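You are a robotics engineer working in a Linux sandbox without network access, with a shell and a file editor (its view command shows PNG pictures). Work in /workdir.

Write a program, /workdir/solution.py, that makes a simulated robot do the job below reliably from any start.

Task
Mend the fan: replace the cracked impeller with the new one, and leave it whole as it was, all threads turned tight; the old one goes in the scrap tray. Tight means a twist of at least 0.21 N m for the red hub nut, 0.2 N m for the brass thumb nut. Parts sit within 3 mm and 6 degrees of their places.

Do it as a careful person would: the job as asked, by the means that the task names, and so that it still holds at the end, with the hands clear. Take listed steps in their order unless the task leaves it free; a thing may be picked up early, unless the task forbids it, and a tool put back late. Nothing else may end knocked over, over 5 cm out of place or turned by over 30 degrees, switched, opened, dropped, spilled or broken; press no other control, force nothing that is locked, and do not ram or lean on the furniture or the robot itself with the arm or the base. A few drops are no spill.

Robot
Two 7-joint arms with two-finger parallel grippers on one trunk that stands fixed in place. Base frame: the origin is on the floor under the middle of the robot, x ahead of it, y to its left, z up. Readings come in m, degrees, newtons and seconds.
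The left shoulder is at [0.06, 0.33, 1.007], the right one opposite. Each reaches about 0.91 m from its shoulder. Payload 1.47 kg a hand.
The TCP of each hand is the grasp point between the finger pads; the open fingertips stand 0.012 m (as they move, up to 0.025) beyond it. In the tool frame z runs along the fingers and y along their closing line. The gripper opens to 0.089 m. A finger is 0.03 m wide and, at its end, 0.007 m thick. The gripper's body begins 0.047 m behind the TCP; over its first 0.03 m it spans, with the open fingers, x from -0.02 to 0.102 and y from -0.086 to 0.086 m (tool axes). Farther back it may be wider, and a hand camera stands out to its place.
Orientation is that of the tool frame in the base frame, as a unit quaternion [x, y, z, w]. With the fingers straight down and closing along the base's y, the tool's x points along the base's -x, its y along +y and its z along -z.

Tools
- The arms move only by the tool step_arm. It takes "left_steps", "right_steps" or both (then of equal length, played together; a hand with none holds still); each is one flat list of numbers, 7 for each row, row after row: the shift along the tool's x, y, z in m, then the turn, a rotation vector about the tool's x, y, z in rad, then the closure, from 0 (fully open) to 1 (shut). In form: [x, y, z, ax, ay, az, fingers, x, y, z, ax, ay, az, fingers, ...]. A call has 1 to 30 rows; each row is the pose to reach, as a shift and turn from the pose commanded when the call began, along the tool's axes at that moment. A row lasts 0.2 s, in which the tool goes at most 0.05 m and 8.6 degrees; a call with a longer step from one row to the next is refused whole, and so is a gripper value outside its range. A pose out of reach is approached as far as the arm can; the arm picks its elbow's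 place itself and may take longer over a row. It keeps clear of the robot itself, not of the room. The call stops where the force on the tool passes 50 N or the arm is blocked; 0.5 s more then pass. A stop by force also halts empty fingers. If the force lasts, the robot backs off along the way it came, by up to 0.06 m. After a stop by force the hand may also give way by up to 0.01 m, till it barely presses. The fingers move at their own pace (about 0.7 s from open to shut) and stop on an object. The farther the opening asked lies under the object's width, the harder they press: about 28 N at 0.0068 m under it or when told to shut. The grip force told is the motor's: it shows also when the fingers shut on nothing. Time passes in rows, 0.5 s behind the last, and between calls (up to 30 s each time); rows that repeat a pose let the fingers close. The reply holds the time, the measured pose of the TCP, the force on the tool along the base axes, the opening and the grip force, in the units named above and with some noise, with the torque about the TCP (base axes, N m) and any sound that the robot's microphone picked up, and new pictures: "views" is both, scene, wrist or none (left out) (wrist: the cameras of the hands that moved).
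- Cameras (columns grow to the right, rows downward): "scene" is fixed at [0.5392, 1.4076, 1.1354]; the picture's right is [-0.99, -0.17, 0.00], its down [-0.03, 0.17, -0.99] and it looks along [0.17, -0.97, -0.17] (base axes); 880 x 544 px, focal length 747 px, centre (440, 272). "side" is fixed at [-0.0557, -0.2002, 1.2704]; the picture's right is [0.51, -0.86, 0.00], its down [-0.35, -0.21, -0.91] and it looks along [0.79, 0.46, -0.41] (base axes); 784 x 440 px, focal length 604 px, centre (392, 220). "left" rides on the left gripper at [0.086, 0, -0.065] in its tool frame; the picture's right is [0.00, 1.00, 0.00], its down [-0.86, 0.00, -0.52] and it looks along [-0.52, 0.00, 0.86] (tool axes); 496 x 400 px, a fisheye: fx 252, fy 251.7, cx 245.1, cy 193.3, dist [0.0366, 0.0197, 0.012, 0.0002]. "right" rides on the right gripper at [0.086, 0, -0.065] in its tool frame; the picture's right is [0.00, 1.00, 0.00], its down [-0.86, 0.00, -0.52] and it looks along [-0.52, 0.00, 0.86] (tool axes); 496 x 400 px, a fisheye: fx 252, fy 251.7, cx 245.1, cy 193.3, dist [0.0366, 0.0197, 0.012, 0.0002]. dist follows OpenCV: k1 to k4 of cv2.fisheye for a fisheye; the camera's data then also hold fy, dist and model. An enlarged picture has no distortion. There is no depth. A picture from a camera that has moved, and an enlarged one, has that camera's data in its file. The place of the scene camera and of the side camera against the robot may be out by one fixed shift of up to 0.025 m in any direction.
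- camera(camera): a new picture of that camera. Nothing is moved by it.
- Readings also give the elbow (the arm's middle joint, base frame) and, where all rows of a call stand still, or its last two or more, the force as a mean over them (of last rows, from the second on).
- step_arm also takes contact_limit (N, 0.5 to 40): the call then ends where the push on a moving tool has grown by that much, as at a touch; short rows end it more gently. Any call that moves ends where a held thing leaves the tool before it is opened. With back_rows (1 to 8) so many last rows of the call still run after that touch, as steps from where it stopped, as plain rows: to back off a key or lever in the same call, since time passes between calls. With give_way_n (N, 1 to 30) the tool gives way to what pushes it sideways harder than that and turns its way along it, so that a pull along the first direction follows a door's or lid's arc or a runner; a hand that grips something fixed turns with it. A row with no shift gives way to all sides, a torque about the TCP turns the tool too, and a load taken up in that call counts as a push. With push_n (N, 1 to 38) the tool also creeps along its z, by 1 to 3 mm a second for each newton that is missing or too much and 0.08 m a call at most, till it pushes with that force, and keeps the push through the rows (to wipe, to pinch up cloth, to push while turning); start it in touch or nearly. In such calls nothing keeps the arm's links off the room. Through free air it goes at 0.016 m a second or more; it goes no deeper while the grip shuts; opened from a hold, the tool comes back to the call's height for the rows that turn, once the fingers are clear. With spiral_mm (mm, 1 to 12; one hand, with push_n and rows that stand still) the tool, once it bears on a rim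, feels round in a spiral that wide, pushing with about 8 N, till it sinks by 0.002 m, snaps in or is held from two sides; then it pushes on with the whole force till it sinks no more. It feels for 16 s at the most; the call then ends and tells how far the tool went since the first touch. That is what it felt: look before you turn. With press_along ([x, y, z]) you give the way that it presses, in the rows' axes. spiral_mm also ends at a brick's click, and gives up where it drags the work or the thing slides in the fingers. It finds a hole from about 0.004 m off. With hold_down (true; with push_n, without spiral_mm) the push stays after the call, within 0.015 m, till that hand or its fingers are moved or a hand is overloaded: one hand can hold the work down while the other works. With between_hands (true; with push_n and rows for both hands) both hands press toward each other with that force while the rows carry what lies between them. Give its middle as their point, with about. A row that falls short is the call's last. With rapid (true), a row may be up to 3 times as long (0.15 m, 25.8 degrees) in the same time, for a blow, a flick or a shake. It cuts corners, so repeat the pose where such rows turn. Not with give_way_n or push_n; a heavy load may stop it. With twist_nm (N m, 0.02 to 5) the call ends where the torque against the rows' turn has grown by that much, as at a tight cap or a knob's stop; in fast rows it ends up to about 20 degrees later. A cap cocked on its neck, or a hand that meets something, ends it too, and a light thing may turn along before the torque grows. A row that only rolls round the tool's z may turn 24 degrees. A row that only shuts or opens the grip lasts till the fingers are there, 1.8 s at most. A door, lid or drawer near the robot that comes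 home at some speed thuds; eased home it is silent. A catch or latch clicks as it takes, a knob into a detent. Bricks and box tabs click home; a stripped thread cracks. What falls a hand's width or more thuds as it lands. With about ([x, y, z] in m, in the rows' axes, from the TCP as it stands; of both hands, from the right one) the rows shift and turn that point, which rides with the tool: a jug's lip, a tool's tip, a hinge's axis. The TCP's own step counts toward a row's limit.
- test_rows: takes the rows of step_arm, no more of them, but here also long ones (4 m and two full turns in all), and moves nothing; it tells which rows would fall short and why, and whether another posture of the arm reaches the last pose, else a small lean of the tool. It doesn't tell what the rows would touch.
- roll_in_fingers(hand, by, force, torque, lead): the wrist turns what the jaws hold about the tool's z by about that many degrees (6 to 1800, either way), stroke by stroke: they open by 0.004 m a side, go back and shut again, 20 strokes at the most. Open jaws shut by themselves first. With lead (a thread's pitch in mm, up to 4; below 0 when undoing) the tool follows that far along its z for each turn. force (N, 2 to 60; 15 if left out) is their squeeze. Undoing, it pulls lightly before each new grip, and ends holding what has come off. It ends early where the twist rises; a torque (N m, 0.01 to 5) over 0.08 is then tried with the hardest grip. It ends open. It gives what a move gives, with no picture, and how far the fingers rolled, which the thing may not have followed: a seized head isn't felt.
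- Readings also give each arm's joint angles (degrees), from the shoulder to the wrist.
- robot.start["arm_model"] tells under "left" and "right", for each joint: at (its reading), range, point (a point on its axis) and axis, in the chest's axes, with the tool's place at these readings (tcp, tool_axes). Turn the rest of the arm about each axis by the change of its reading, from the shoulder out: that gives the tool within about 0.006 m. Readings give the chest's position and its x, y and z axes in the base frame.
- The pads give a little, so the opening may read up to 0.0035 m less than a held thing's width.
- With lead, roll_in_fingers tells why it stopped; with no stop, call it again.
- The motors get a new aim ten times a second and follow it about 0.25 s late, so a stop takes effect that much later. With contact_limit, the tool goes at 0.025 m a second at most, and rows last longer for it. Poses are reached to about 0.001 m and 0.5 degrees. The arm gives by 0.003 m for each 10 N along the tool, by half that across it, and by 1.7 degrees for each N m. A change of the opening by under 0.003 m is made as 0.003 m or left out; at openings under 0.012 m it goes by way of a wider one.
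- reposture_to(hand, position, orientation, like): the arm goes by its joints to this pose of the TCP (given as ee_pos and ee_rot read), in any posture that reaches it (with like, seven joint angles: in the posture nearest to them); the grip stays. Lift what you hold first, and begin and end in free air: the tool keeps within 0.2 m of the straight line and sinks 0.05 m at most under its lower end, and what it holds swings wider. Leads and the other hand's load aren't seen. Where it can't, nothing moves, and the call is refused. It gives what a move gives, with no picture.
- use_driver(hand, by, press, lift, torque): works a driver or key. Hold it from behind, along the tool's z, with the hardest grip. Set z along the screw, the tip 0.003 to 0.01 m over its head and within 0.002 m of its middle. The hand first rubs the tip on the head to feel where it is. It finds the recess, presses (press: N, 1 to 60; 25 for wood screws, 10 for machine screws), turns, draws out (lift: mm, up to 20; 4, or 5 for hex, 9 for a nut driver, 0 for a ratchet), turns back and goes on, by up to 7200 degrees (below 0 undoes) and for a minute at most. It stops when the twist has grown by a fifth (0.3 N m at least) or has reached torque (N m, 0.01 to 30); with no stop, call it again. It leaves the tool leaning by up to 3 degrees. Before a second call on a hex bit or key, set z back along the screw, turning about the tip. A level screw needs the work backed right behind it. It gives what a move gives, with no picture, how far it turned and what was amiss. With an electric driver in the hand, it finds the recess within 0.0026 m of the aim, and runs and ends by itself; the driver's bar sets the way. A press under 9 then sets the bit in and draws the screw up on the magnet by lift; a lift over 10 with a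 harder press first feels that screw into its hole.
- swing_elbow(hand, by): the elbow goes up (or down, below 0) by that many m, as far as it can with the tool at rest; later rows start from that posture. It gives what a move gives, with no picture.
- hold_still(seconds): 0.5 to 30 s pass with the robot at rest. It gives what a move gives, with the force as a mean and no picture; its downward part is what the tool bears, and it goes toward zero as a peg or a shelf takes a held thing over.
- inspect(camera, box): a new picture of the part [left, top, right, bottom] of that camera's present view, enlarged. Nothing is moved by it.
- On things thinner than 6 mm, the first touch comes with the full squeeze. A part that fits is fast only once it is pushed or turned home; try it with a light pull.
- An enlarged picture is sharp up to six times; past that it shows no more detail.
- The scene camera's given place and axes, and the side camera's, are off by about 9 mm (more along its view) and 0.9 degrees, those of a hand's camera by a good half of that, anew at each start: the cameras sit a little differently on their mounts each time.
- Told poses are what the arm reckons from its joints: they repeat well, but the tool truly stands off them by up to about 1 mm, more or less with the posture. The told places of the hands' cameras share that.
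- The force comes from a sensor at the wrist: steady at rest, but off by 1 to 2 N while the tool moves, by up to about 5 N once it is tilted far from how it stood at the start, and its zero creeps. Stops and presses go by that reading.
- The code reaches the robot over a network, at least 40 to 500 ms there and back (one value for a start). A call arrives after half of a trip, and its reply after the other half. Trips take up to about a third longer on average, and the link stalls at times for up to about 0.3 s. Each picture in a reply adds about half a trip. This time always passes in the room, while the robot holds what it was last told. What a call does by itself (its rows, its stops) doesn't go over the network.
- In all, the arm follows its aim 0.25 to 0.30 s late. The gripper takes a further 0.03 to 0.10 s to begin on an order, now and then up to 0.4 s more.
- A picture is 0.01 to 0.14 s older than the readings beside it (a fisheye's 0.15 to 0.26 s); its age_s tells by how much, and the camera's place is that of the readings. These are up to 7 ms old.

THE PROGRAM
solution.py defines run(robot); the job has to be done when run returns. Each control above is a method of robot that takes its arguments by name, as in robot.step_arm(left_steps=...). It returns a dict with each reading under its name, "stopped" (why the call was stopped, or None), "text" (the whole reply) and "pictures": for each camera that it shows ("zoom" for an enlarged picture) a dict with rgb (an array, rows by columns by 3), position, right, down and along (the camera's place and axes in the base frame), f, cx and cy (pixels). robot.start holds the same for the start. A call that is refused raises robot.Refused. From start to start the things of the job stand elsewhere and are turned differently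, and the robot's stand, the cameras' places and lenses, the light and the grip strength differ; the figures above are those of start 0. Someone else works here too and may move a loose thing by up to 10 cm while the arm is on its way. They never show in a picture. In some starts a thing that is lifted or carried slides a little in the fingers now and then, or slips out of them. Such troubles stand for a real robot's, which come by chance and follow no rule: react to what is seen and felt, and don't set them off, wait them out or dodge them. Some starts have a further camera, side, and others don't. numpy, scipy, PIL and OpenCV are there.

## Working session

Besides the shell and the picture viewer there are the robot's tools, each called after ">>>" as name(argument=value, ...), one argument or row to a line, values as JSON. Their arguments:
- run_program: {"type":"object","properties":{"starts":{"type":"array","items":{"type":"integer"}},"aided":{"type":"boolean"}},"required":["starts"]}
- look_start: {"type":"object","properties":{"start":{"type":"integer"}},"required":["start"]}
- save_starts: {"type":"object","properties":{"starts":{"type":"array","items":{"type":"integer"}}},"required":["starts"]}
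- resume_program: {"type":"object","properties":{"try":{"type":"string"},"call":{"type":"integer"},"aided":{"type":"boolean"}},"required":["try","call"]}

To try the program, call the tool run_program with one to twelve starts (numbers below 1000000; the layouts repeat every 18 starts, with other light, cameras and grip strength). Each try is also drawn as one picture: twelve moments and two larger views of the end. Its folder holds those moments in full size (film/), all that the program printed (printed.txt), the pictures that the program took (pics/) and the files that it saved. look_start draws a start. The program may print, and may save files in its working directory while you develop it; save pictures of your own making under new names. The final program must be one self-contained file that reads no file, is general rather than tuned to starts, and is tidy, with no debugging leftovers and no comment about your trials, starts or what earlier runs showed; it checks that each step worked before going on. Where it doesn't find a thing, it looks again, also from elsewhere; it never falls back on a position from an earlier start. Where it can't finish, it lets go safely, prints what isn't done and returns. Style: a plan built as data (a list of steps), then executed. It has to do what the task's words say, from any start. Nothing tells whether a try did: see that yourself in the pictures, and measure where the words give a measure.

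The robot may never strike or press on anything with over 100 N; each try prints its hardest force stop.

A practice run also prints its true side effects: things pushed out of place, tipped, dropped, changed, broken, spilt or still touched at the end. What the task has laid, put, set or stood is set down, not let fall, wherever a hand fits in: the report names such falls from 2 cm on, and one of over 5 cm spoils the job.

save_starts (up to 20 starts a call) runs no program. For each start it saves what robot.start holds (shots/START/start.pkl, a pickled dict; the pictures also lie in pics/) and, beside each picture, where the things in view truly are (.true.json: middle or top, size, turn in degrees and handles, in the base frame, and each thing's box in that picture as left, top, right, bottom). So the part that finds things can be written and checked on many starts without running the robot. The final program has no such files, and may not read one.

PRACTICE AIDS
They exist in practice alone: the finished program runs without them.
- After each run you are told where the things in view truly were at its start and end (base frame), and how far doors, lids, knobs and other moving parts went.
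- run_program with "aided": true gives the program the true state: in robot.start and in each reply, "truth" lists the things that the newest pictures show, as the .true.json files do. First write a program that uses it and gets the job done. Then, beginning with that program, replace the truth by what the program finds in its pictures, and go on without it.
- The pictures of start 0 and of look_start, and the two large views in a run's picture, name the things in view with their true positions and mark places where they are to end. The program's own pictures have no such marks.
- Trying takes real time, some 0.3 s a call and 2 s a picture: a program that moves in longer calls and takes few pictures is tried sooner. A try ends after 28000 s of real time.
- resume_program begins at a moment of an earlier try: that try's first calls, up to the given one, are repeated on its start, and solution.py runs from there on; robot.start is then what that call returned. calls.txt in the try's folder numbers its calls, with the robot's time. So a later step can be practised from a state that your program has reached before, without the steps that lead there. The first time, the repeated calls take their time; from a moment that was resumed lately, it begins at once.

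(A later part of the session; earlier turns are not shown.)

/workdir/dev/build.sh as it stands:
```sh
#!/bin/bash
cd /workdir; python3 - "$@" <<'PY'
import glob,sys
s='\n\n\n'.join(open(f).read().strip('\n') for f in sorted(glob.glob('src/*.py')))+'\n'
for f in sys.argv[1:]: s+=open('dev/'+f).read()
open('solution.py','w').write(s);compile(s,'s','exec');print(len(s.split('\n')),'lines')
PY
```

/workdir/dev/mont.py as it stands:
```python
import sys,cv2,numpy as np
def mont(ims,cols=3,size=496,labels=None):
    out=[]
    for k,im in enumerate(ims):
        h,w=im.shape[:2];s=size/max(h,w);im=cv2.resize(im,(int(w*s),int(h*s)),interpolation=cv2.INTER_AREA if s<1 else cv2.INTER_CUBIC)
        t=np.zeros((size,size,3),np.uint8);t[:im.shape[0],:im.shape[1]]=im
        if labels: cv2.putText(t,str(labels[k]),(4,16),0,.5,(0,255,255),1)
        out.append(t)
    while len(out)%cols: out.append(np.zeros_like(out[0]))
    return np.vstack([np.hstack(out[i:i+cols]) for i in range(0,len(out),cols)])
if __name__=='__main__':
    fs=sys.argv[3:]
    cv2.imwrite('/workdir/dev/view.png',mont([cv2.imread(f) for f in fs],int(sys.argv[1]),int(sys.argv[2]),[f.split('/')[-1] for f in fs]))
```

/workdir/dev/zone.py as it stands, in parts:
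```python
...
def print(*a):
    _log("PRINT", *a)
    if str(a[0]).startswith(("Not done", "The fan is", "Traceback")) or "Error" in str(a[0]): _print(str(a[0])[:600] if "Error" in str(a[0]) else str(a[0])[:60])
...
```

>>> run_program(
  starts=[1050,1052,1054,1055,1058,1059,1062,1066,1068,1074,1075,1086],
  aided=false,
)

```text
start 1050: the program ran to its end; ended at 1115 s after 502 calls; force stops 0; side effects: none; picture: runs/044_start1050/film.png
truly, at the start (base frame, m): fan motor middle [0.59, 0.348, 0.806], turned -107.0 degrees; new impeller middle [0.452, 0.12, 0.754], turned 164.0 degrees; fan guard middle [0.599, 0.345, 0.866], turned -107.0 degrees; red hub nut middle [0.59, 0.348, 0.835], turned -107.0 degrees; brass thumb nut middle [0.67, 0.323, 0.867], turned -107.0 degrees; brass thumb nut middle [0.572, 0.43, 0.867], turned -107.0 degrees; brass thumb nut middle [0.528, 0.291, 0.867], turned -107.0 degrees; cracked impeller middle [0.59, 0.348, 0.814], turned -107.0 degrees; scrap top [0.636, -0.095, 0.744], turned -90.0 degrees; scrap tray middle [0.636, -0.095, 0.755], turned -90.0 degrees
truly, at the end (base frame, m): fan motor middle [0.59, 0.348, 0.806], turned -108.0 degrees; new impeller middle [0.59, 0.347, 0.814], turned -179.0 degrees; fan guard middle [0.599, 0.345, 0.866], turned -108.0 degrees; red hub nut middle [0.59, 0.348, 0.835], turned 176.0 degrees; brass thumb nut middle [0.67, 0.322, 0.867], turned -175.0 degrees; brass thumb nut middle [0.571, 0.43, 0.867], turned -168.0 degrees; brass thumb nut middle [0.528, 0.291, 0.867], turned 173.0 degrees; cracked impeller middle [0.636, -0.094, 0.758], turned -145.0 degrees; scrap top [0.636, -0.095, 0.744], turned -90.0 degrees; yellow lead middle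 [0.482, -0.49, 0.743]; yellow plug middle [0.61, -0.46, 0.748], turned -90.0 degrees; yellow plug middle [0.61, -0.52, 0.748], turned -90.0 degrees
The hub nut bears 0.36 N m.
The first thumb nut bears 0.33 N m.
The second thumb nut bears 0.29 N m.
The third thumb nut bears 0.30 N m.
The fan is mended.

start 1052: the program ran to its end; ended at 1058 s after 532 calls; force stops 0; side effects: none; picture: runs/044_start1052/film.png
truly, at the start (base frame, m): fan motor middle [0.48, 0.031, 0.806], turned -109.0 degrees; new impeller middle [0.356, -0.231, 0.754], turned -58.0 degrees; fan guard middle [0.488, 0.029, 0.866], turned -109.0 degrees; red hub nut middle [0.48, 0.031, 0.835], turned -109.0 degrees; brass thumb nut middle [0.56, 0.004, 0.867], turned -109.0 degrees; brass thumb nut middle [0.464, 0.114, 0.867], turned -109.0 degrees; brass thumb nut middle [0.417, -0.024, 0.867], turned -109.0 degrees; cracked impeller middle [0.48, 0.032, 0.814], turned -109.0 degrees; scrap top [0.586, -0.195, 0.744], turned -90.0 degrees; leaflet middle [0.75, 0.141, 0.873], turned -99.0 degrees; scrap tray middle [0.586, -0.195, 0.755], turned -90.0 degrees
truly, at the end (base frame, m): fan motor middle [0.48, 0.031, 0.806], turned -109.0 degrees; new impeller middle [0.48, 0.031, 0.814], turned -37.0 degrees; fan guard middle [0.489, 0.029, 0.866], turned -109.0 degrees; red hub nut middle [0.48, 0.031, 0.835], turned 167.0 degrees; brass thumb nut middle [0.559, 0.004, 0.867], turned -179.0 degrees; brass thumb nut middle [0.464, 0.114, 0.867], turned 179.0 degrees; brass thumb nut middle [0.416, -0.024, 0.867], turned -172.0 degrees; cracked impeller middle [0.586, -0.194, 0.758], turned -109.0 degrees; scrap top [0.586, -0.195, 0.744], turned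 -90.0 degrees; yellow plug middle [0.56, -0.56, 0.748], turned -90.0 degrees; yellow lead middle [0.432, -0.59, 0.743]; yellow plug middle [0.56, -0.62, 0.748], turned -90.0 degrees
The hub nut bears 0.38 N m.
The first thumb nut bears 0.33 N m.
The second thumb nut bears 0.31 N m.
The third thumb nut bears 0.29 N m.
The fan is mended.

start 1054: the program ran to its end; ended at 1031 s after 516 calls; force stops 0; side effects: none; picture: runs/044_start1054/film.png
truly, at the start (base frame, m): fan motor middle [0.523, 0.16, 0.806], turned -17.0 degrees; new impeller middle [0.398, -0.143, 0.754], turned 120.0 degrees; fan guard middle [0.526, 0.169, 0.866], turned -17.0 degrees; red hub nut middle [0.523, 0.16, 0.835], turned -17.0 degrees; brass thumb nut middle [0.547, 0.241, 0.867], turned -17.0 degrees; brass thumb nut middle [0.442, 0.141, 0.867], turned -17.0 degrees; brass thumb nut middle [0.581, 0.099, 0.867], turned -17.0 degrees; cracked impeller middle [0.523, 0.161, 0.814], turned -17.0 degrees; scrap top [0.586, -0.095, 0.744], turned -90.0 degrees; scrap tray middle [0.586, -0.095, 0.755], turned -90.0 degrees
truly, at the end (base frame, m): fan motor middle [0.523, 0.161, 0.806], turned -16.0 degrees; new impeller middle [0.524, 0.161, 0.814], turned 127.0 degrees; fan guard middle [0.526, 0.169, 0.866], turned -16.0 degrees; red hub nut middle [0.523, 0.161, 0.835], turned -81.0 degrees; brass thumb nut middle [0.547, 0.242, 0.867], turned -65.0 degrees; brass thumb nut middle [0.441, 0.141, 0.867], turned -93.0 degrees; brass thumb nut middle [0.581, 0.1, 0.867], turned -76.0 degrees; cracked impeller middle [0.588, -0.094, 0.758], turned -36.0 degrees; scrap top [0.586, -0.095, 0.744], turned -90.0 degrees; yellow lead middle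 [0.432, -0.49, 0.743]; yellow plug middle [0.56, -0.46, 0.748], turned -90.0 degrees; yellow plug middle [0.56, -0.52, 0.748], turned -90.0 degrees
The hub nut bears 0.35 N m.
The first thumb nut bears 0.35 N m.
The second thumb nut bears 0.31 N m.
The third thumb nut bears 0.31 N m.
The fan is mended.

start 1055: the program ran to its end; ended at 1131 s after 512 calls; force stops 0; side effects: none; picture: runs/044_start1055/film.png
truly, at the start (base frame, m): fan motor middle [0.615, 0.264, 0.806], turned -64.0 degrees; new impeller middle [0.447, 0.028, 0.754], turned -121.0 degrees; fan guard middle [0.623, 0.268, 0.866], turned -64.0 degrees; red hub nut middle [0.615, 0.264, 0.835], turned -64.0 degrees; brass thumb nut middle [0.691, 0.301, 0.867], turned -64.0 degrees; brass thumb nut middle [0.545, 0.31, 0.867], turned -64.0 degrees; brass thumb nut middle [0.61, 0.18, 0.867], turned -64.0 degrees; cracked impeller middle [0.615, 0.264, 0.814], turned -64.0 degrees; scrap top [0.647, -0.054, 0.744], turned -86.0 degrees
truly, at the end (base frame, m): fan motor middle [0.615, 0.264, 0.806], turned -64.0 degrees; new impeller middle [0.615, 0.264, 0.814], turned -64.0 degrees; fan guard middle [0.623, 0.268, 0.866], turned -63.0 degrees; red hub nut middle [0.615, 0.264, 0.835], turned -135.0 degrees; brass thumb nut middle [0.69, 0.302, 0.867], turned -134.0 degrees; brass thumb nut middle [0.545, 0.31, 0.867], turned -124.0 degrees; brass thumb nut middle [0.61, 0.18, 0.867], turned -124.0 degrees; cracked impeller middle [0.649, -0.054, 0.758], turned -83.0 degrees; scrap top [0.647, -0.054, 0.744], turned -86.0 degrees; yellow lead middle [0.482, -0.54, 0.743]; yellow plug middle [0.61, -0.51, 0.748], turned -90.0 degrees; yellow plug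 middle [0.61, -0.57, 0.748], turned -90.0 degrees
The hub nut bears 0.43 N m.
The first thumb nut bears 0.33 N m.
The second thumb nut bears 0.30 N m.
The third thumb nut bears 0.32 N m.
The fan is mended.

start 1058: the program ran to its end; ended at 1496 s after 635 calls; force stops 1, the hardest at 75 N; side effects: none; picture: runs/044_start1058/film.png
truly, at the start (base frame, m): fan motor middle [0.615, 0.126, 0.806], turned -138.0 degrees; new impeller middle [0.507, -0.1, 0.754], turned -2.0 degrees; fan guard middle [0.621, 0.119, 0.866], turned -138.0 degrees; red hub nut middle [0.615, 0.126, 0.835], turned -138.0 degrees; brass thumb nut middle [0.672, 0.063, 0.867], turned -138.0 degrees; brass thumb nut middle [0.641, 0.206, 0.867], turned -138.0 degrees; brass thumb nut middle [0.533, 0.108, 0.867], turned -138.0 degrees; cracked impeller middle [0.616, 0.126, 0.814], turned -138.0 degrees; scrap top [0.461, -0.296, 0.744], turned -16.0 degrees; scrap tray middle [0.461, -0.296, 0.755], turned -16.0 degrees
truly, at the end (base frame, m): fan motor middle [0.615, 0.126, 0.806], turned -138.0 degrees; new impeller middle [0.615, 0.126, 0.814], turned 6.0 degrees; fan guard middle [0.621, 0.118, 0.866], turned -138.0 degrees; red hub nut middle [0.615, 0.126, 0.835], turned 154.0 degrees; brass thumb nut middle [0.672, 0.064, 0.867], turned -50.0 degrees; brass thumb nut middle [0.641, 0.206, 0.867], turned 146.0 degrees; brass thumb nut middle [0.533, 0.108, 0.867], turned 165.0 degrees; cracked impeller middle [0.463, -0.298, 0.758], turned -177.0 degrees; scrap top [0.461, -0.296, 0.744], turned -16.0 degrees; yellow lead middle [0.482, -0.64, 0.743]; yellow plug middle [0.61, -0.61, 0.748], turned -90.0 degrees; scrap tray middle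 [0.461, -0.296, 0.755], turned -16.0 degrees; yellow plug middle [0.61, -0.67, 0.748], turned -90.0 degrees
set aside first thumb nut: the first thumb nut slipped out of the fingers
set aside second thumb nut: the second thumb nut slipped out of the fingers
set aside second thumb nut: the second thumb nut slipped out of the fingers
The hub nut bears 0.31 N m.
The first thumb nut bears 0.34 N m.
The second thumb nut bears 0.31 N m.
The third thumb nut bears 0.32 N m.
The fan is mended.

start 1059: the program ran to its end; ended at 1040 s after 508 calls; force stops 0; side effects: none; picture: runs/044_start1059/film.png
truly, at the start (base frame, m): fan motor middle [0.626, 0.196, 0.806], turned -133.0 degrees; new impeller middle [0.478, -0.053, 0.754], turned 39.0 degrees; fan guard middle [0.632, 0.19, 0.866], turned -133.0 degrees; red hub nut middle [0.626, 0.196, 0.835], turned -133.0 degrees; brass thumb nut middle [0.687, 0.139, 0.867], turned -133.0 degrees; brass thumb nut middle [0.645, 0.278, 0.867], turned -133.0 degrees; brass thumb nut middle [0.545, 0.172, 0.867], turned -133.0 degrees; cracked impeller middle [0.626, 0.197, 0.814], turned -133.0 degrees; scrap top [0.686, -0.095, 0.744], turned -90.0 degrees; scrap tray middle [0.686, -0.095, 0.755], turned -90.0 degrees
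truly, at the end (base frame, m): fan motor middle [0.625, 0.197, 0.806], turned -133.0 degrees; new impeller middle [0.625, 0.197, 0.814], turned 82.0 degrees; fan guard middle [0.632, 0.191, 0.866], turned -133.0 degrees; red hub nut middle [0.625, 0.197, 0.835], turned 162.0 degrees; brass thumb nut middle [0.687, 0.14, 0.867], turned 141.0 degrees; brass thumb nut middle [0.644, 0.279, 0.867], turned 165.0 degrees; brass thumb nut middle [0.545, 0.172, 0.867], turned 158.0 degrees; cracked impeller middle [0.691, -0.095, 0.758], turned -153.0 degrees; scrap top [0.686, -0.095, 0.744], turned -90.0 degrees; yellow lead middle [0.532, -0.49, 0.743]; yellow plug middle [0.66, -0.46, 0.748], turned -90.0 degrees; yellow plug middle [0.66, -0.52, 0.748], turned -90.0 degrees
The hub nut bears 0.37 N m.
The first thumb nut bears 0.36 N m.
The second thumb nut bears 0.33 N m.
The third thumb nut bears 0.30 N m.
The fan is mended.

start 1062: the program ran to its end; ended at 1588 s after 700 calls; force stops 0; side effects: none; picture: runs/044_start1062/film.png
truly, at the start (base frame, m): fan motor middle [0.667, 0.301, 0.806], turned -47.0 degrees; new impeller middle [0.599, 0.025, 0.754], turned -100.0 degrees; fan guard middle [0.674, 0.307, 0.866], turned -47.0 degrees; red hub nut middle [0.667, 0.301, 0.835], turned -47.0 degrees; brass thumb nut middle [0.729, 0.358, 0.867], turned -47.0 degrees; brass thumb nut middle [0.587, 0.326, 0.867], turned -47.0 degrees; brass thumb nut middle [0.686, 0.219, 0.867], turned -47.0 degrees; cracked impeller middle [0.667, 0.301, 0.814], turned -47.0 degrees; scrap top [0.786, -0.045, 0.744], turned -90.0 degrees
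truly, at the end (base frame, m): fan motor middle [0.666, 0.301, 0.806], turned -47.0 degrees; new impeller middle [0.667, 0.301, 0.814], turned -48.0 degrees; fan guard middle [0.673, 0.306, 0.866], turned -47.0 degrees; red hub nut middle [0.666, 0.301, 0.835], turned -128.0 degrees; brass thumb nut middle [0.728, 0.358, 0.867], turned -96.0 degrees; brass thumb nut middle [0.586, 0.325, 0.867], turned -137.0 degrees; brass thumb nut middle [0.685, 0.219, 0.867], turned -124.0 degrees; cracked impeller middle [0.789, -0.044, 0.758], turned -77.0 degrees; scrap top [0.786, -0.045, 0.744], turned -90.0 degrees; yellow lead middle [0.632, -0.44, 0.743]
The hub nut bears 0.31 N m.
The first thumb nut bears 0.33 N m.
put on second thumb nut: the second thumb nut slipped out of the fingers
letting go: the fingers did not shut on the second thumb nut
The second thumb nut bears 0.28 N m.
The third thumb nut bears 0.30 N m.
The fan is mended.

start 1066: the program ran to its end; ended at 1122 s after 536 calls; force stops 0; side effects: none; picture: runs/044_start1066/film.png
truly, at the start (base frame, m): fan motor middle [0.704, 0.178, 0.806], turned -103.0 degrees; new impeller middle [0.488, 0.097, 0.754], turned 65.0 degrees; fan guard middle [0.713, 0.176, 0.866], turned -103.0 degrees; red hub nut middle [0.704, 0.178, 0.835], turned -103.0 degrees; brass thumb nut middle [0.786, 0.16, 0.867], turned -103.0 degrees; brass thumb nut middle [0.679, 0.258, 0.867], turned -103.0 degrees; brass thumb nut middle [0.647, 0.116, 0.867], turned -103.0 degrees; cracked impeller middle [0.704, 0.178, 0.814], turned -103.0 degrees; scrap top [0.578, -0.136, 0.744], turned 24.0 degrees; scrap tray middle [0.578, -0.136, 0.755], turned 24.0 degrees
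truly, at the end (base frame, m): fan motor middle [0.704, 0.176, 0.806], turned -105.0 degrees; new impeller middle [0.704, 0.175, 0.814], turned 110.0 degrees; fan guard middle [0.712, 0.174, 0.866], turned -105.0 degrees; red hub nut middle [0.704, 0.176, 0.835], turned -168.0 degrees; brass thumb nut middle [0.785, 0.154, 0.867], turned -175.0 degrees; brass thumb nut middle [0.682, 0.257, 0.867], turned -162.0 degrees; brass thumb nut middle [0.645, 0.116, 0.867], turned -162.0 degrees; cracked impeller middle [0.582, -0.137, 0.758], turned -131.0 degrees; scrap top [0.578, -0.136, 0.744], turned 24.0 degrees; yellow lead middle [0.532, -0.49, 0.743]; yellow plug middle [0.66, -0.46, 0.748], turned -90.0 degrees; yellow plug middle [0.66, -0.52, 0.748], turned -90.0 degrees
The hub nut bears 0.32 N m.
The first thumb nut bears 0.31 N m.
The second thumb nut bears 0.32 N m.
The third thumb nut bears 0.30 N m.
The fan is mended.

start 1068: the program ran to its end; ended at 1098 s after 500 calls; force stops 0; side effects: none; picture: runs/044_start1068/film.png
truly, at the start (base frame, m): fan motor middle [0.59, 0.348, 0.806], turned -107.0 degrees; new impeller middle [0.452, 0.12, 0.754], turned 164.0 degrees; fan guard middle [0.599, 0.345, 0.866], turned -107.0 degrees; red hub nut middle [0.59, 0.348, 0.835], turned -107.0 degrees; brass thumb nut middle [0.671, 0.323, 0.867], turned -107.0 degrees; brass thumb nut middle [0.572, 0.43, 0.867], turned -107.0 degrees; brass thumb nut middle [0.529, 0.291, 0.867], turned -107.0 degrees; cracked impeller middle [0.591, 0.348, 0.814], turned -107.0 degrees; scrap top [0.636, -0.095, 0.744], turned -90.0 degrees; scrap tray middle [0.636, -0.095, 0.755], turned -90.0 degrees
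truly, at the end (base frame, m): fan motor middle [0.59, 0.348, 0.806], turned -107.0 degrees; new impeller middle [0.59, 0.347, 0.814], turned -179.0 degrees; fan guard middle [0.599, 0.345, 0.866], turned -107.0 degrees; red hub nut middle [0.59, 0.348, 0.835], turned -153.0 degrees; brass thumb nut middle [0.67, 0.323, 0.867], turned -172.0 degrees; brass thumb nut middle [0.571, 0.43, 0.867], turned 177.0 degrees; brass thumb nut middle [0.528, 0.291, 0.867], turned -166.0 degrees; cracked impeller middle [0.639, -0.097, 0.758], turned -147.0 degrees; scrap top [0.636, -0.095, 0.744], turned -90.0 degrees; yellow lead middle [0.482, -0.49, 0.743]; yellow plug middle [0.61, -0.52, 0.748], turned -90.0 degrees; yellow plug middle [0.61, -0.46, 0.748], turned -90.0 degrees
The hub nut bears 0.30 N m.
The first thumb nut bears 0.31 N m.
The second thumb nut bears 0.32 N m.
The third thumb nut bears 0.32 N m.
The fan is mended.

start 1074: the program ran to its end; ended at 1328 s after 576 calls; force stops 0; side effects: none; picture: runs/044_start1074/film.png
truly, at the start (base frame, m): fan motor middle [0.69, 0.063, 0.806], turned -97.0 degrees; new impeller middle [0.537, -0.244, 0.754], turned -43.0 degrees; fan guard middle [0.699, 0.062, 0.866], turned -97.0 degrees; red hub nut middle [0.69, 0.063, 0.835], turned -97.0 degrees; brass thumb nut middle [0.773, 0.053, 0.867], turned -97.0 degrees; brass thumb nut middle [0.657, 0.14, 0.867], turned -97.0 degrees; brass thumb nut middle [0.64, -0.004, 0.867], turned -97.0 degrees; cracked impeller middle [0.69, 0.064, 0.814], turned -97.0 degrees; scrap top [0.736, -0.245, 0.744], turned -90.0 degrees
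truly, at the end (base frame, m): fan motor middle [0.689, 0.067, 0.806], turned -92.0 degrees; new impeller middle [0.689, 0.067, 0.814], turned -20.0 degrees; fan guard middle [0.698, 0.066, 0.866], turned -92.0 degrees; red hub nut middle [0.689, 0.067, 0.835], turned -149.0 degrees; brass thumb nut middle [0.773, 0.064, 0.867], turned -156.0 degrees; brass thumb nut middle [0.649, 0.141, 0.867], turned -145.0 degrees; brass thumb nut middle [0.644, -0.004, 0.867], turned -149.0 degrees; cracked impeller middle [0.738, -0.242, 0.758], turned -98.0 degrees; scrap top [0.736, -0.245, 0.744], turned -90.0 degrees; yellow lead middle [0.582, -0.64, 0.743]
The hub nut bears 0.34 N m.
The first thumb nut bears 0.36 N m.
The second thumb nut bears 0.29 N m.
The third thumb nut bears 0.31 N m.
The fan is mended.

start 1075: the program ran to its end; ended at 1129 s after 589 calls; force stops 0; side effects: none; picture: runs/044_start1075/film.png
truly, at the start (base frame, m): fan motor middle [0.656, 0.119, 0.806], turned -65.0 degrees; new impeller middle [0.462, -0.161, 0.754], turned 65.0 degrees; fan guard middle [0.664, 0.122, 0.866], turned -65.0 degrees; red hub nut middle [0.656, 0.119, 0.835], turned -65.0 degrees; brass thumb nut middle [0.732, 0.154, 0.867], turned -65.0 degrees; brass thumb nut middle [0.587, 0.167, 0.867], turned -65.0 degrees; brass thumb nut middle [0.649, 0.035, 0.867], turned -65.0 degrees; cracked impeller middle [0.656, 0.119, 0.814], turned -65.0 degrees; scrap top [0.686, -0.245, 0.744], turned -90.0 degrees
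truly, at the end (base frame, m): fan motor middle [0.654, 0.119, 0.806], turned -62.0 degrees; new impeller middle [0.653, 0.118, 0.814], turned 80.0 degrees; fan guard middle [0.662, 0.122, 0.866], turned -63.0 degrees; red hub nut middle [0.654, 0.119, 0.835], turned -119.0 degrees; brass thumb nut middle [0.728, 0.157, 0.867], turned -109.0 degrees; brass thumb nut middle [0.583, 0.164, 0.867], turned -115.0 degrees; brass thumb nut middle [0.65, 0.035, 0.867], turned -133.0 degrees; cracked impeller middle [0.686, -0.244, 0.758], turned -42.0 degrees; scrap top [0.686, -0.245, 0.744], turned -90.0 degrees; yellow lead middle [0.532, -0.64, 0.743]; yellow plug middle [0.66, -0.61, 0.748], turned -90.0 degrees
The hub nut bears 0.42 N m.
The first thumb nut bears 0.33 N m.
The second thumb nut bears 0.30 N m.
The third thumb nut bears 0.33 N m.
The fan is mended.

start 1086: the program ran to its end; ended at 1113 s after 504 calls; force stops 0; side effects: none; picture: runs/044_start1086/film.png
truly, at the start (base frame, m): fan motor middle [0.59, 0.348, 0.806], turned -107.0 degrees; new impeller middle [0.452, 0.12, 0.754], turned 164.0 degrees; fan guard middle [0.599, 0.345, 0.866], turned -107.0 degrees; red hub nut middle [0.59, 0.348, 0.835], turned -107.0 degrees; brass thumb nut middle [0.671, 0.323, 0.867], turned -107.0 degrees; brass thumb nut middle [0.572, 0.43, 0.867], turned -107.0 degrees; brass thumb nut middle [0.529, 0.291, 0.867], turned -107.0 degrees; cracked impeller middle [0.591, 0.348, 0.814], turned -107.0 degrees; scrap top [0.636, -0.095, 0.744], turned -90.0 degrees
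truly, at the end (base frame, m): fan motor middle [0.59, 0.348, 0.806], turned -107.0 degrees; new impeller middle [0.591, 0.347, 0.814], turned -180.0 degrees; fan guard middle [0.599, 0.345, 0.866], turned -107.0 degrees; red hub nut middle [0.59, 0.348, 0.835], turned 178.0 degrees; brass thumb nut middle [0.67, 0.323, 0.867], turned -170.0 degrees; brass thumb nut middle [0.571, 0.429, 0.867], turned -171.0 degrees; brass thumb nut middle [0.528, 0.29, 0.867], turned 178.0 degrees; cracked impeller middle [0.638, -0.095, 0.758], turned -147.0 degrees; scrap top [0.636, -0.095, 0.744], turned -90.0 degrees; yellow lead middle [0.482, -0.49, 0.743]; yellow plug middle [0.61, -0.46, 0.748], turned -90.0 degrees; yellow plug middle [0.61, -0.52, 0.748], turned -90.0 degrees
The hub nut bears 0.33 N m.
The first thumb nut bears 0.33 N m.
The second thumb nut bears 0.35 N m.
The third thumb nut bears 0.30 N m.
The fan is mended.
```

```bash
cd /workdir; md5sum solution.py dev/solution_v5.py; cat runs/044_start1058/printed.txt; grep -v "step_arm$\|inspect$\|camera$" runs/044_start1058/calls.txt | head -30; sed -n 70,260p runs/044_start1058/calls.txt | awk '{printf "%s:%s%s ", $1,$2,substr($4,1,1)} END{print ""}'; ls runs/044_start1058/pics/*.png | xargs -n1 basename | tr '\n' ' ' | cut -c1-1500; echo; cat dev/dbg.py; cat dev/pic.py
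```

```text
bad59a305f5d1fe51e7ad0377e1983b5  solution.py
bad59a305f5d1fe51e7ad0377e1983b5  dev/solution_v5.py
set aside first thumb nut: the first thumb nut slipped out of the fingers
set aside second thumb nut: the second thumb nut slipped out of the fingers
set aside second thumb nut: the second thumb nut slipped out of the fingers
The hub nut bears 0.31 N m.
The first thumb nut bears 0.34 N m.
The second thumb nut bears 0.31 N m.
The third thumb nut bears 0.32 N m.
The fan is mended.
4 9.3 s reposture_to
6 17.9 s reposture_to
39 81.1 s reposture_to
70:170.3s 71:171.7s 72:172.1i 73:173.8s 74:175.1s 75:177.3s 76:180.6s 77:183.2s 78:184.3s 79:185.7s 80:187.1s 81:190.3s 82:190.8i 83:192.9s 84:193.4c 85:196.5s 86:197.0i 87:199.8s 88:200.2i 89:202.7s 90:203.2i 91:206.7s 92:207.1c 93:210.9s 94:211.3i 95:213.4s 96:213.8i 97:216.4s 98:216.8i 99:218.8s 100:219.3i 101:222.4s 102:222.8c 103:226.0s 104:226.5i 105:228.7s 106:229.1i 107:231.9s 108:232.3i 109:234.6s 110:235.0i 111:237.2s 112:237.6i 113:239.9s 114:240.3i 115:242.7s 116:243.2c 117:246.9s 118:247.3i 119:249.4s 120:249.8i 121:252.6s 122:253.0i 123:255.0s 124:255.5i 125:258.1s 126:258.6c 127:260.8s 128:261.3c 129:264.0s 130:264.4c 131:266.8s 132:267.2c 133:293.9s 134:294.3c 135:294.9i 136:296.9s 137:297.3c 138:297.9i 139:300.4s 140:300.8c 141:301.4i 142:303.7s 143:304.1c 144:304.8i 145:329.8s 146:333.5s 147:339.0s 148:340.4s 149:342.6s 150:347.7s 151:349.1s 152:352.1s 153:352.4i 154:354.9s 155:358.6s 156:360.8s 157:362.2s 158:364.3s 159:365.7s 160:368.2s 161:368.6i 162:369.2i 163:372.0s 164:378.3s 165:380.1s 166:380.6i 167:384.2s 168:385.8s 169:387.9s 170:391.5s 171:393.6s 172:395.0s 173:395.4i 174:397.8s 175:401.3s 176:403.6s 177:405.0s 178:407.1s 179:410.1s 180:410.6i 181:411.2i 182:414.9s 183:416.2s 184:416.7i 185:420.4s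 186:424.5s 187:427.8s 188:432.5s 189:435.9s 190:441.0s 191:444.3s 192:449.5s 193:452.8s 194:457.7s 195:461.0s 196:466.0s 197:469.4s 198:474.3s 199:477.7s 200:482.6s 201:486.2s 202:487.6s 203:488.0i 204:489.8s 205:491.1s 206:493.2s 207:496.6s 208:501.2s 209:501.6i 210:504.0s 211:507.1s 212:509.3s 213:510.5s 214:511.9s 215:513.2s 216:514.6s 217:515.0i 218:515.6i 219:517.2s 220:518.6s 221:519.0i 222:519.6i 223:521.1s 224:527.5s 225:529.2s 226:529.6i 227:533.0s 228:534.4s 229:536.5s 230:538.5s 231:539.6s 232:541.0s 233:542.9s 234:544.3s 235:545.6s 236:546.1i 237:546.8i 238:548.4s 239:549.8s 240:550.2i 241:550.9i 242:552.7s 243:559.0s 244:560.6s 245:561.0i 246:564.5s 247:566.1s 248:568.3s 249:571.9s 250:573.8s 251:575.2s 252:575.6i 253:578.0s 254:581.5s 255:583.7s 256:585.2s 257:587.3s 258:590.0s 259:590.5i 260:591.2i 
000_left.png 000_right.png 000_scene.png 000_side.png 001_left.png 002_right.png 010_left.png 013_left.png 015_left.png 018_left.png 020_zoom.png 023_zoom.png 024_zoom.png 027_zoom.png 028_zoom.png 030_zoom.png 031_zoom.png 034_zoom.png 036_zoom.png 039_zoom.png 040_zoom.png 043_zoom.png 044_zoom.png 047_zoom.png 048_zoom.png 054_zoom.png 055_zoom.png 056_left.png 058_left.png 061_zoom.png 063_zoom.png 064_zoom.png 068_zoom.png 096_zoom.png 107_zoom.png 110_left.png 112_zoom.png 114_zoom.png 116_zoom.png 119_left.png 121_zoom.png 123_zoom.png 126_zoom.png 128_zoom.png 130_left.png 132_zoom.png 135_zoom.png 137_zoom.png 139_zoom.png 141_zoom.png 143_zoom.png 146_left.png 148_zoom.png 150_zoom.png 152_zoom.png 154_zoom.png 157_left.png 159_left.png 161_left.png 163_left.png 166_left.png 167_zoom.png 169_left.png 170_zoom.png 172_left.png 173_zoom.png 175_left.png 176_zoom.png 187_zoom.png 196_zoom.png 197_zoom.png 201_zoom.png 209_zoom.png 217_zoom.png 218_zoom.png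 221_zoom.png 243_zoom.png 249_zoom.png 258_zoom.png 259_zoom.png 262_zoom.png 263_zoom.png 267_zoom.png 278_zoom.png 279_zoom.png 282_zoom.png 283_zoom.png 287_zoom.png 295_zoom.png 302_zoom.png 303_zoom.png 307_zoom.png 328_zoom.png 335_zoom.png 343_zoom.png 346_zoom.png 352_zoom.png 359_zoom.png 360_zoom.png 364_zoom.png 384_zoom.png 392_zoom.png 399_left.png 401_zoom.png 402_zoom.png 403_left.png 406_zoom.png 413_zoom.png 421_left.png 423_zoom.png 424_zoom.png 425_left.png 428_zoom.png 429_zoom.png 430_left.png 43


# ---- development logging
import traceback as _tb, pickle as _pk
np.set_printoptions(precision=4, suppress=True, linewidth=220)
_S = dict(t=0.0, n=0, truth=None, pic=0)
_print = print
def _log(*a):
    with open("log.txt", "a") as f: _print("%4d %6.1f" % (_S["n"], _S["t"]), *a, file=f)
class _Spy:
    def __init__(s, r): s._r = r; s.start = r.start; s.Refused = r.Refused
    def __getattr__(s, name):
        def call(**kw):
            try: r = getattr(s._r, name)(**kw)
            except s._r.Refused as e:
                _log("REFUSED", name, e); raise
            _S["n"] += 1; _S["t"] = r.get("time", _S["t"])
            if r.get("truth"): _S["truth"] = r["truth"]
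            if name == "reposture_to": _log("reposture", kw["hand"], r[kw["hand"] + "_joint angles"], r["stopped"])
            if name == "step_arm":
                h = "left" if "left_steps" in kw else "right"
                R = Rotation.from_quat(r[h + "_ee_rot"]).as_matrix()
                extra = [l[:160] for l in r["text"].split("\n") if not l.startswith(("left_", "right_", "chest", "time", "left joints", "right joints", "stopped in"))]
                _log("   ", h[0], len(kw[h + "_steps"]) // 7, np.array(r[h + "_ee_pos"]), "yaw %.1f lean %.1f" % (bearing(R[:, 1]) + 90, np.degrees(np.arcsin(R[2, 0]))), "J", r[h + "_joint angles"][2], r[h + "_joint angles"][-1],
                     "w", r[h + "_width"], "F", r[h + "_force"], "Tz", r[h + "_wrist_torque"][2], {k: v for k, v in kw.items() if k not in ("views", h + "_steps", "press_along")} or "", (r["stopped"] or "")[:75], extra or "")
            return r
        return call
def _near(p):
    T = [t for t in _S["truth"] or [] if "centre" in t and "foot_top_z" in t and t["name"] != "fan motor"]
    if not T or p is None: return ""
    t = min(T, key=lambda t: np.linalg.norm(np.r_[t["centre"][:2], t["foot_top_z"][1]] - p))
    return "| %s %s top %s yaw %s tilt %s" % (t["name"], t["centre"][:2], t["foot_top_z"][1], t["yaw"], t["tilt"])
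def _wrap(cls, name, say):
    f = getattr(cls, name)
    def g(self, *a, **k):
        r = f(self, *a, **k); _log(name, *say(self, r, *a)); return r
    setattr(cls, name, g)
_wrap(Job, "examine", lambda s, r, h, p, g, *a: (p.name, r, "guess", g, "->", p.top, "spin %.1f" % p.spin, _near(p.top)))
_wrap(Job, "sight_mark", lambda s, r, m, p, *a: (m, p, "->", r))
_wrap(Job, "settle_fan", lambda s, r, *a: (s.fan, s.spin))
_wrap(Job, "find_tray", lambda s, r, *a: (s.tray, _near(s.tray)))
_wrap(Job, "allot_spot", lambda s, r, p: (p.name, p.spot))
_wrap(Hand, "calibrate", lambda s, r, *a: (s.correction * 1000,))
_wrap(Hand, "check_load", lambda s, r: (r, s.load.offset, "lean %.1f spin %.1f" % (s.load.lean, s.load.spin), s.load_top(), _near(s.load_top())))
_wrap(Hand, "lower", lambda s, r, *a: ("%.4f" % r,))
_wrap(Hand, "feel_in", lambda s, r, *a: ("%.4f" % r,))
for _n in ("search_rings", "fit_rings", "fit_guard", "match_tray"):
    def _mk(f, n):
        def g(*a, **k):
            r = f(*a, **k); _log("      ", n, "%.2f" % r[0], r[1]); return r
        return g
    globals()[_n] = _mk(globals()[_n], _n)
_carry, _run, _init = carry_out, run, Trouble.__init__
def _tinit(s, *a): _init(s, *a); _log("TROUBLE", *a)
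Trouble.__init__ = _tinit
def carry_out(job, step, troubles):
    _log("STEP", step)
    with open("states.pkl", "ab") as f:
        _pk.dump((_S["n"], step, {k: v for k, v in vars(job).items() if k in ("fan", "tray", "grid", "bare", "spin", "blade_spin", "fan_known", "drawn", "swung")},
                  {p.name: (p.mounted, p.top, p.spin, p.spot) for p in job.parts.values()}, [(h.correction, h.calibrated, h.gains, h.opening) for h in (job.left, job.right)]), f)
    return _carry(job, step, troubles)
def run(robot):
    try: _run(_Spy(robot))
    except Exception: _log(_tb.format_exc()); _print(_tb.format_exc()[-200:])
"""pic.py RUN cols size call call ...  -> dev/view.png with the pictures taken at these calls"""
import sys,glob,cv2,numpy as np
sys.path.insert(0,'/workdir/dev')
from mont import mont
def table(run):
    calls=[int(l.split()[0]) for l in open(f'/workdir/runs/{run}/calls.txt') if l.split()[-1] in('inspect','camera')]
    pics=[p for p in sorted(glob.glob(f'/workdir/runs/{run}/pics/*.png'),key=lambda p:int(p.split('/')[-1].split('_')[0])) if not p.split('/')[-1].startswith('000')]
    return dict(zip(calls[::-1],pics[::-1]))
if __name__=='__main__':
    T=table(sys.argv[1]);ims=[]
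    for c in sys.argv[4:]:
        im=cv2.imread(T[int(c)]);cv2.putText(im,c,(5,25),0,.9,(0,255,0),2);ims.append(im)
    cv2.imwrite('/workdir/dev/view.png',mont(ims,int(sys.argv[2]),int(sys.argv[3])))
```

View /workdir/runs/044_start1058/film.png

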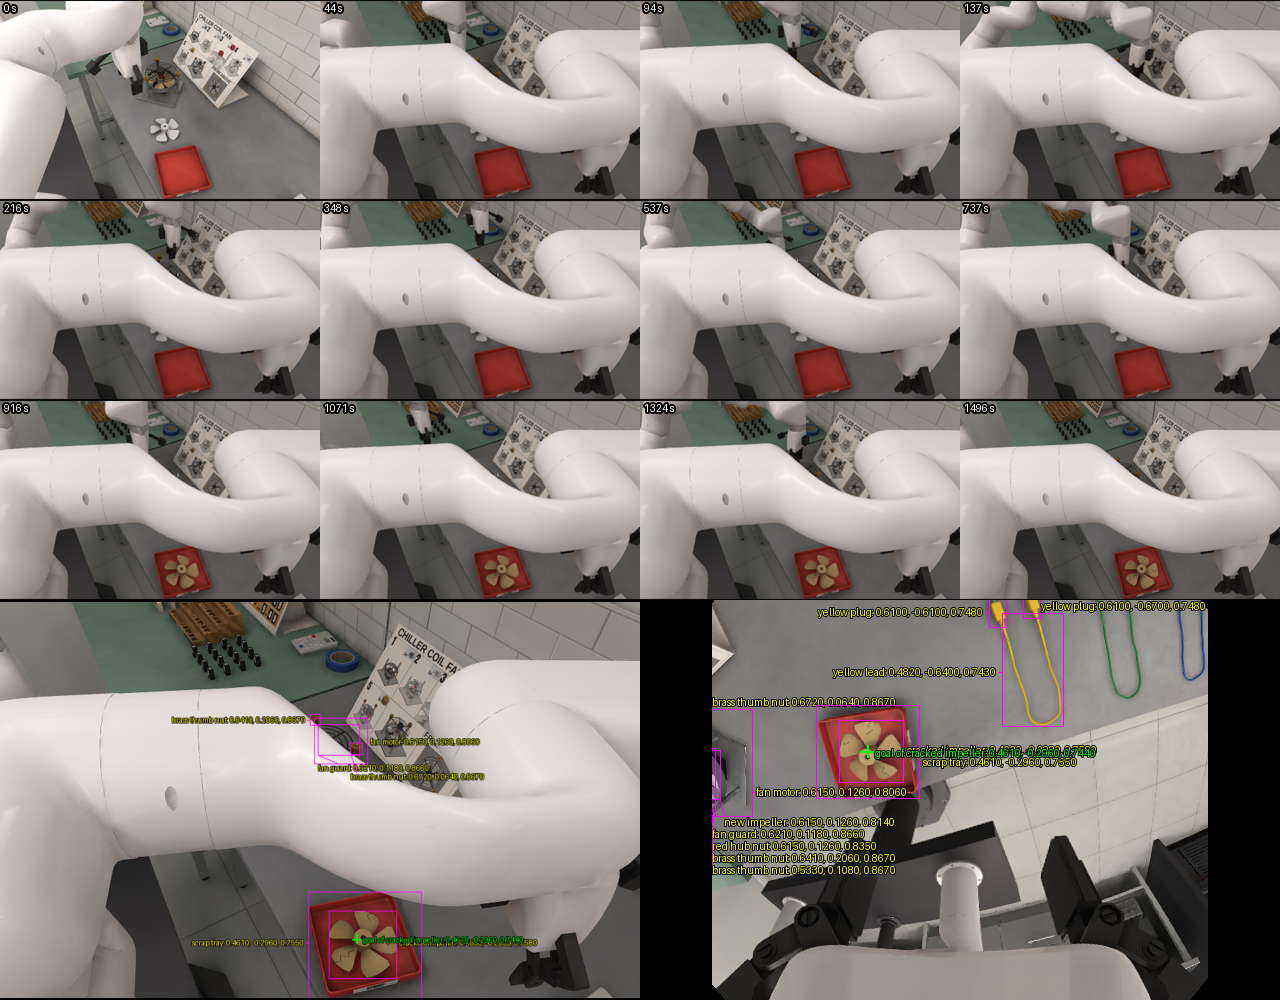

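```bash
cd /workdir; dev/build.sh dbg.py; cat dev/lg.sh; python3 dev/pic.py 044_start1058 6 220 82 84 86 88 90 92 127 128 130 132 135 138 141 144 153 161 162 166 2>&1 | tail -1;  python3 dev/pic.py 044_start1058 6 220 82 84 86 88 90 92 126 128 130 132 135 138 141 144 153 161 162 166
```

```text
1454 lines
#!/bin/bash
# usage: lg.sh RUN from to [all]
awk -v a=$2 -v b=$3 '$1>=a && $1<=b' /workdir/runs/$1/log.txt | if [ "$4" = all ]; then cat; elif [ "$4" = brief ]; then grep -Ev "^ *[0-9]+ +[0-9.]+     " ; else grep -Ev "search_rings|match_tray"; fi | sed -E 's/ +/ /g; s/\(left hand\)|\(right hand\)//; s/the force on the tool changed.*/TOUCH/; s/the torque grew.*/TWIST/; s/contact_limit/cl/' | cut -c1-${W:-190}
KeyError: 127
```

>>> run_program(
  starts=[1058],
  aided=true,
)

```text
start 1058: the program ran to its end; ended at 1606 s after 739 calls; force stops 0; side effects: cf nut on the floor; picture: runs/045_start1058/film.png
truly, at the start (base frame, m): fan motor middle [0.615, 0.126, 0.806], turned -138.0 degrees; new impeller middle [0.507, -0.1, 0.754], turned -2.0 degrees; fan guard middle [0.621, 0.119, 0.866], turned -138.0 degrees; red hub nut middle [0.615, 0.126, 0.835], turned -138.0 degrees; brass thumb nut middle [0.672, 0.063, 0.867], turned -138.0 degrees; brass thumb nut middle [0.641, 0.206, 0.867], turned -138.0 degrees; brass thumb nut middle [0.533, 0.108, 0.867], turned -138.0 degrees; cracked impeller middle [0.616, 0.126, 0.814], turned -138.0 degrees; scrap top [0.461, -0.296, 0.744], turned -16.0 degrees; scrap tray middle [0.461, -0.296, 0.755], turned -16.0 degrees
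truly, at the end (base frame, m): fan motor middle [0.615, 0.126, 0.806], turned -138.0 degrees; new impeller middle [0.614, 0.126, 0.814], turned 11.0 degrees; fan guard middle [0.62, 0.119, 0.866], turned -138.0 degrees; red hub nut middle [0.615, 0.126, 0.835], turned 140.0 degrees; brass thumb nut middle [1.037, 0.366, 0.012], turned -117.0 degrees; brass thumb nut middle [0.672, 0.064, 0.867], turned 72.0 degrees; brass thumb nut middle [0.641, 0.206, 0.867], turned 177.0 degrees; cracked impeller middle [0.463, -0.298, 0.758], turned -178.0 degrees; scrap top [0.461, -0.296, 0.744], turned -16.0 degrees; yellow lead middle [0.482, -0.64, 0.743]; yellow plug middle [0.61, -0.61, 0.748], turned -90.0 degrees; scrap tray middle [0.461, -0.296, 0.755], turned -16.0 degrees; yellow plug middle [0.61, -0.67, 0.748], turned -90.0 degrees
unscrew second thumb nut: the second thumb nut slipped out of the fingers
The hub nut bears 0.38 N m.
put on first thumb nut: the first thumb nut slipped out of the fingers
letting go: the first thumb nut lies out of reach
The first thumb nut bears 0.37 N m.
The second thumb nut bears 0.30 N m.
put on third thumb nut: the third thumb nut is not to be found
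put on third thumb nut: the third thumb nut is not to be found
put on third thumb nut: the third thumb nut is not to be found
put on third thumb nut: the third thumb nut is not to be found
put on third thumb nut: the third thumb nut is not to be found
put on third thumb nut: the third thumb nut is not to be found
Not done: put on third thumb nut; tighten third thumb nut; push fan back; look over; withdraw
```

```bash
cd /workdir; cp dev/solution_v5.py solution.py; md5sum solution.py; grep -n "TROUBLE\|STEP" runs/045_start1058/log.txt | cut -d: -f2- | cut -c1-130 | sed -n 1,60p | grep -B1 -A1 TROUBLE | head -50
```

```text
bad59a305f5d1fe51e7ad0377e1983b5  solution.py
  83  195.6 STEP ('unscrew', 'second thumb nut')
 112  282.9 TROUBLE the second thumb nut slipped out of the fingers
 137  333.7 STEP ('set_aside', 'second thumb nut')
--
 364  884.9 STEP ('put_on', 'first thumb nut')
 376  913.2 TROUBLE the first thumb nut slipped out of the fingers
 389  930.8 TROUBLE the first thumb nut is not to be found
 409  970.8 TROUBLE the first thumb nut lies out of reach
 439 1033.0 STEP ('tighten', 'first thumb nut')
--
 513 1238.8 STEP ('put_on', 'third thumb nut')
 547 1293.9 TROUBLE the third thumb nut is not to be found
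 584 1352.6 TROUBLE the third thumb nut is not to be found
 621 1412.0 TROUBLE the third thumb nut is not to be found
 658 1470.4 TROUBLE the third thumb nut is not to be found
 695 1528.3 TROUBLE the third thumb nut is not to be found
 734 1596.9 TROUBLE the third thumb nut is not to be found
```

View /workdir/dev/view.png

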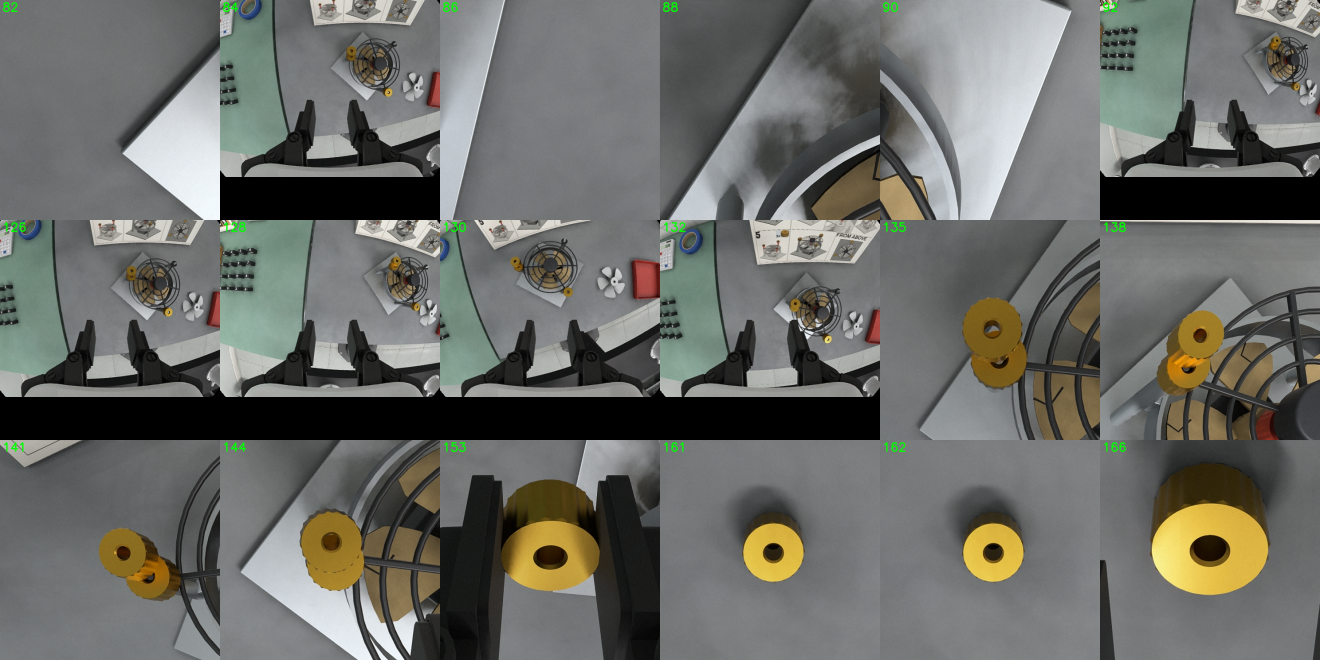

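```bash
cd /workdir; W=170 dev/lg.sh 045_start1058 364 392 | grep -v "fit_rings"; cat > solution.py <<'E'
def run(robot):
    s = robot.start
    print(s["time"], s["stopped"], s["left_ee_pos"], s["left_force"], s["left_width"])
E
```

```text
 364 884.9 fit_guard 0.77 [0.6143 0.1257 0.8764]
 364 884.9 examine guard True guess [0.6156 0.1255 0.876 ] -> [0.6143 0.1257 0.8764] spin -47.6 | fan guard [0.62, 0.12] top 0.876 yaw -138.0 tilt 0
 364 884.9 STEP ('put_on', 'first thumb nut')
 365 888.0 l 6 [0.6346 0.3211 0.9387] yaw -0.9 lean -0.3 J -6.8 -2.0 w 0.0376 F [0.7, -0.9, 0.1] Tz -0.01 
 367 888.0 examine first thumb nut True guess [0.6357 0.3205 0.755 ] -> [0.6359 0.3203 0.755 ] spin -69.4 | brass thumb nut [0.635, 0.321] top 0.755 yaw -112.0 tilt 0
 368 891.9 l 8 [0.6364 0.3205 0.9401] yaw 50.1 lean 0.1 J -13.6 47.4 w 0.0376 F [0.5, -0.6, -0.1] Tz -0.01 
 369 898.2 l 27 [0.6356 0.3202 0.8072] yaw 50.1 lean -0.0 J -11.8 45.8 w 0.0376 F [0.7, -1.1, 0.0] Tz 0.0 {'cl': 6} 
 370 900.1 l 4 [0.6359 0.3205 0.797 ] yaw 50.1 lean 0.1 J -11.5 45.3 w 0.0376 F [0.5, -1.0, -0.1] Tz 0.0 {'cl': 6} 
 371 900.1 examine first thumb nut True guess [0.6359 0.3203 0.755 ] -> [0.6356 0.3205 0.755 ] spin -69.4 | brass thumb nut [0.635, 0.321] top 0.755 yaw -112.0 tilt 0
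 372 904.0 l 12 [0.6358 0.3203 0.767 ] yaw 50.1 lean 0.1 J -11.0 45.0 w 0.0376 F [0.6, -0.7, 0.0] Tz 0.0 {'cl': 5} 
 373 905.6 l 1 [0.6359 0.3203 0.7672] yaw 50.1 lean 0.1 J -11.0 45.0 w 0.0243 F [0.9, -0.9, 0.1] Tz 0.01 
 374 907.8 l 6 [0.6358 0.3204 0.7707] yaw 50.1 lean 0.1 J -11.1 45.1 w 0.0243 F [0.6, -0.7, -0.3] Tz -0.01 {'cl': 4} 
 375 911.3 l 13 [0.6353 0.3203 0.815 ] yaw 50.1 lean 0.2 J -11.8 45.7 w 0.0243 F [0.4, -0.8, -0.5] Tz -0.02 {'cl': 6} 
 376 913.2 l 5 [0.6357 0.3205 0.9409] yaw 50.1 lean 0.3 J -13.2 47.7 w 0.0 F [0.9, -0.9, -0.4] Tz 0.0 stopped in row 5 : the held thing left the tool; the commanded p ['h
 376 913.2 TROUBLE the first thumb nut slipped out of the fingers
 377 914.4 r 1 [ 0.4801 -0.49 1.1198] yaw -20.7 lean -0.0 J -9.0 0.5 w 0.0888 F [-0.5, 0.4, 0.2] Tz -0.02 
 378 915.7 l 1 [0.6357 0.3205 0.9408] yaw 50.1 lean 0.2 J -13.2 47.7 w 0.0099 F [1.0, -0.8, -0.5] Tz 0.0 
 379 917.1 r 2 [ 0.4801 -0.49 1.1199] yaw -20.7 lean -0.0 J -9.0 0.5 w 0.0888 F [-0.6, 0.5, 0.3] Tz -0.02 ['heard: thud, thud']
 380 919.7 l 8 [0.6356 0.3204 0.9405] yaw -0.7 lean 0.5 J -5.9 -1.2 w 0.0368 F [0.8, -0.8, -0.1] Tz 0.01 
 381 919.7 examine first thumb nut False guess [0.6357 0.3205 0.755 ] -> [0.6357 0.3205 0.755 ] spin -69.4 | brass thumb nut [0.62, 0.396] top 0.755 yaw 122.0 tilt 0
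 382 922.3 l 5 [0.5464 0.3228 1.06 ] yaw -1.1 lean 24.6 J -5.4 1.2 w 0.0368 F [0.0, 0.0, 0.2] Tz 0.01 
 384 924.8 l 4 [0.4882 0.4222 1.0605] yaw 11.9 lean 24.9 J -9.4 4.7 w 0.0368 F [0.4, -0.4, -0.2] Tz 0.03 
 386 927.9 l 6 [0.4887 0.2213 1.0592] yaw -14.1 lean 25.1 J 0.7 -0.2 w 0.0368 F [0.6, 0.2, 0.0] Tz -0.02 
 388 930.8 l 6 [0.6259 0.323 1.0601] yaw -0.8 lean 25.1 J -5.6 0.1 w 0.0368 F [0.3, -0.3, -0.1] Tz 0.03 
 389 930.8 TROUBLE the first thumb nut is not to be found
 390 933.5 l 4 [0.545 0.322 1.0605] yaw -0.8 lean 25.2 J -4.7 2.0 w 0.0368 F [0.8, -0.1, -0.1] Tz 0.02 
 392 936.1 l 4 [0.4876 0.4216 1.0596] yaw 11.9 lean 24.7 J -9.1 4.6 w 0.0368 F [0.4, -0.3, -0.1] Tz 0.01 
```

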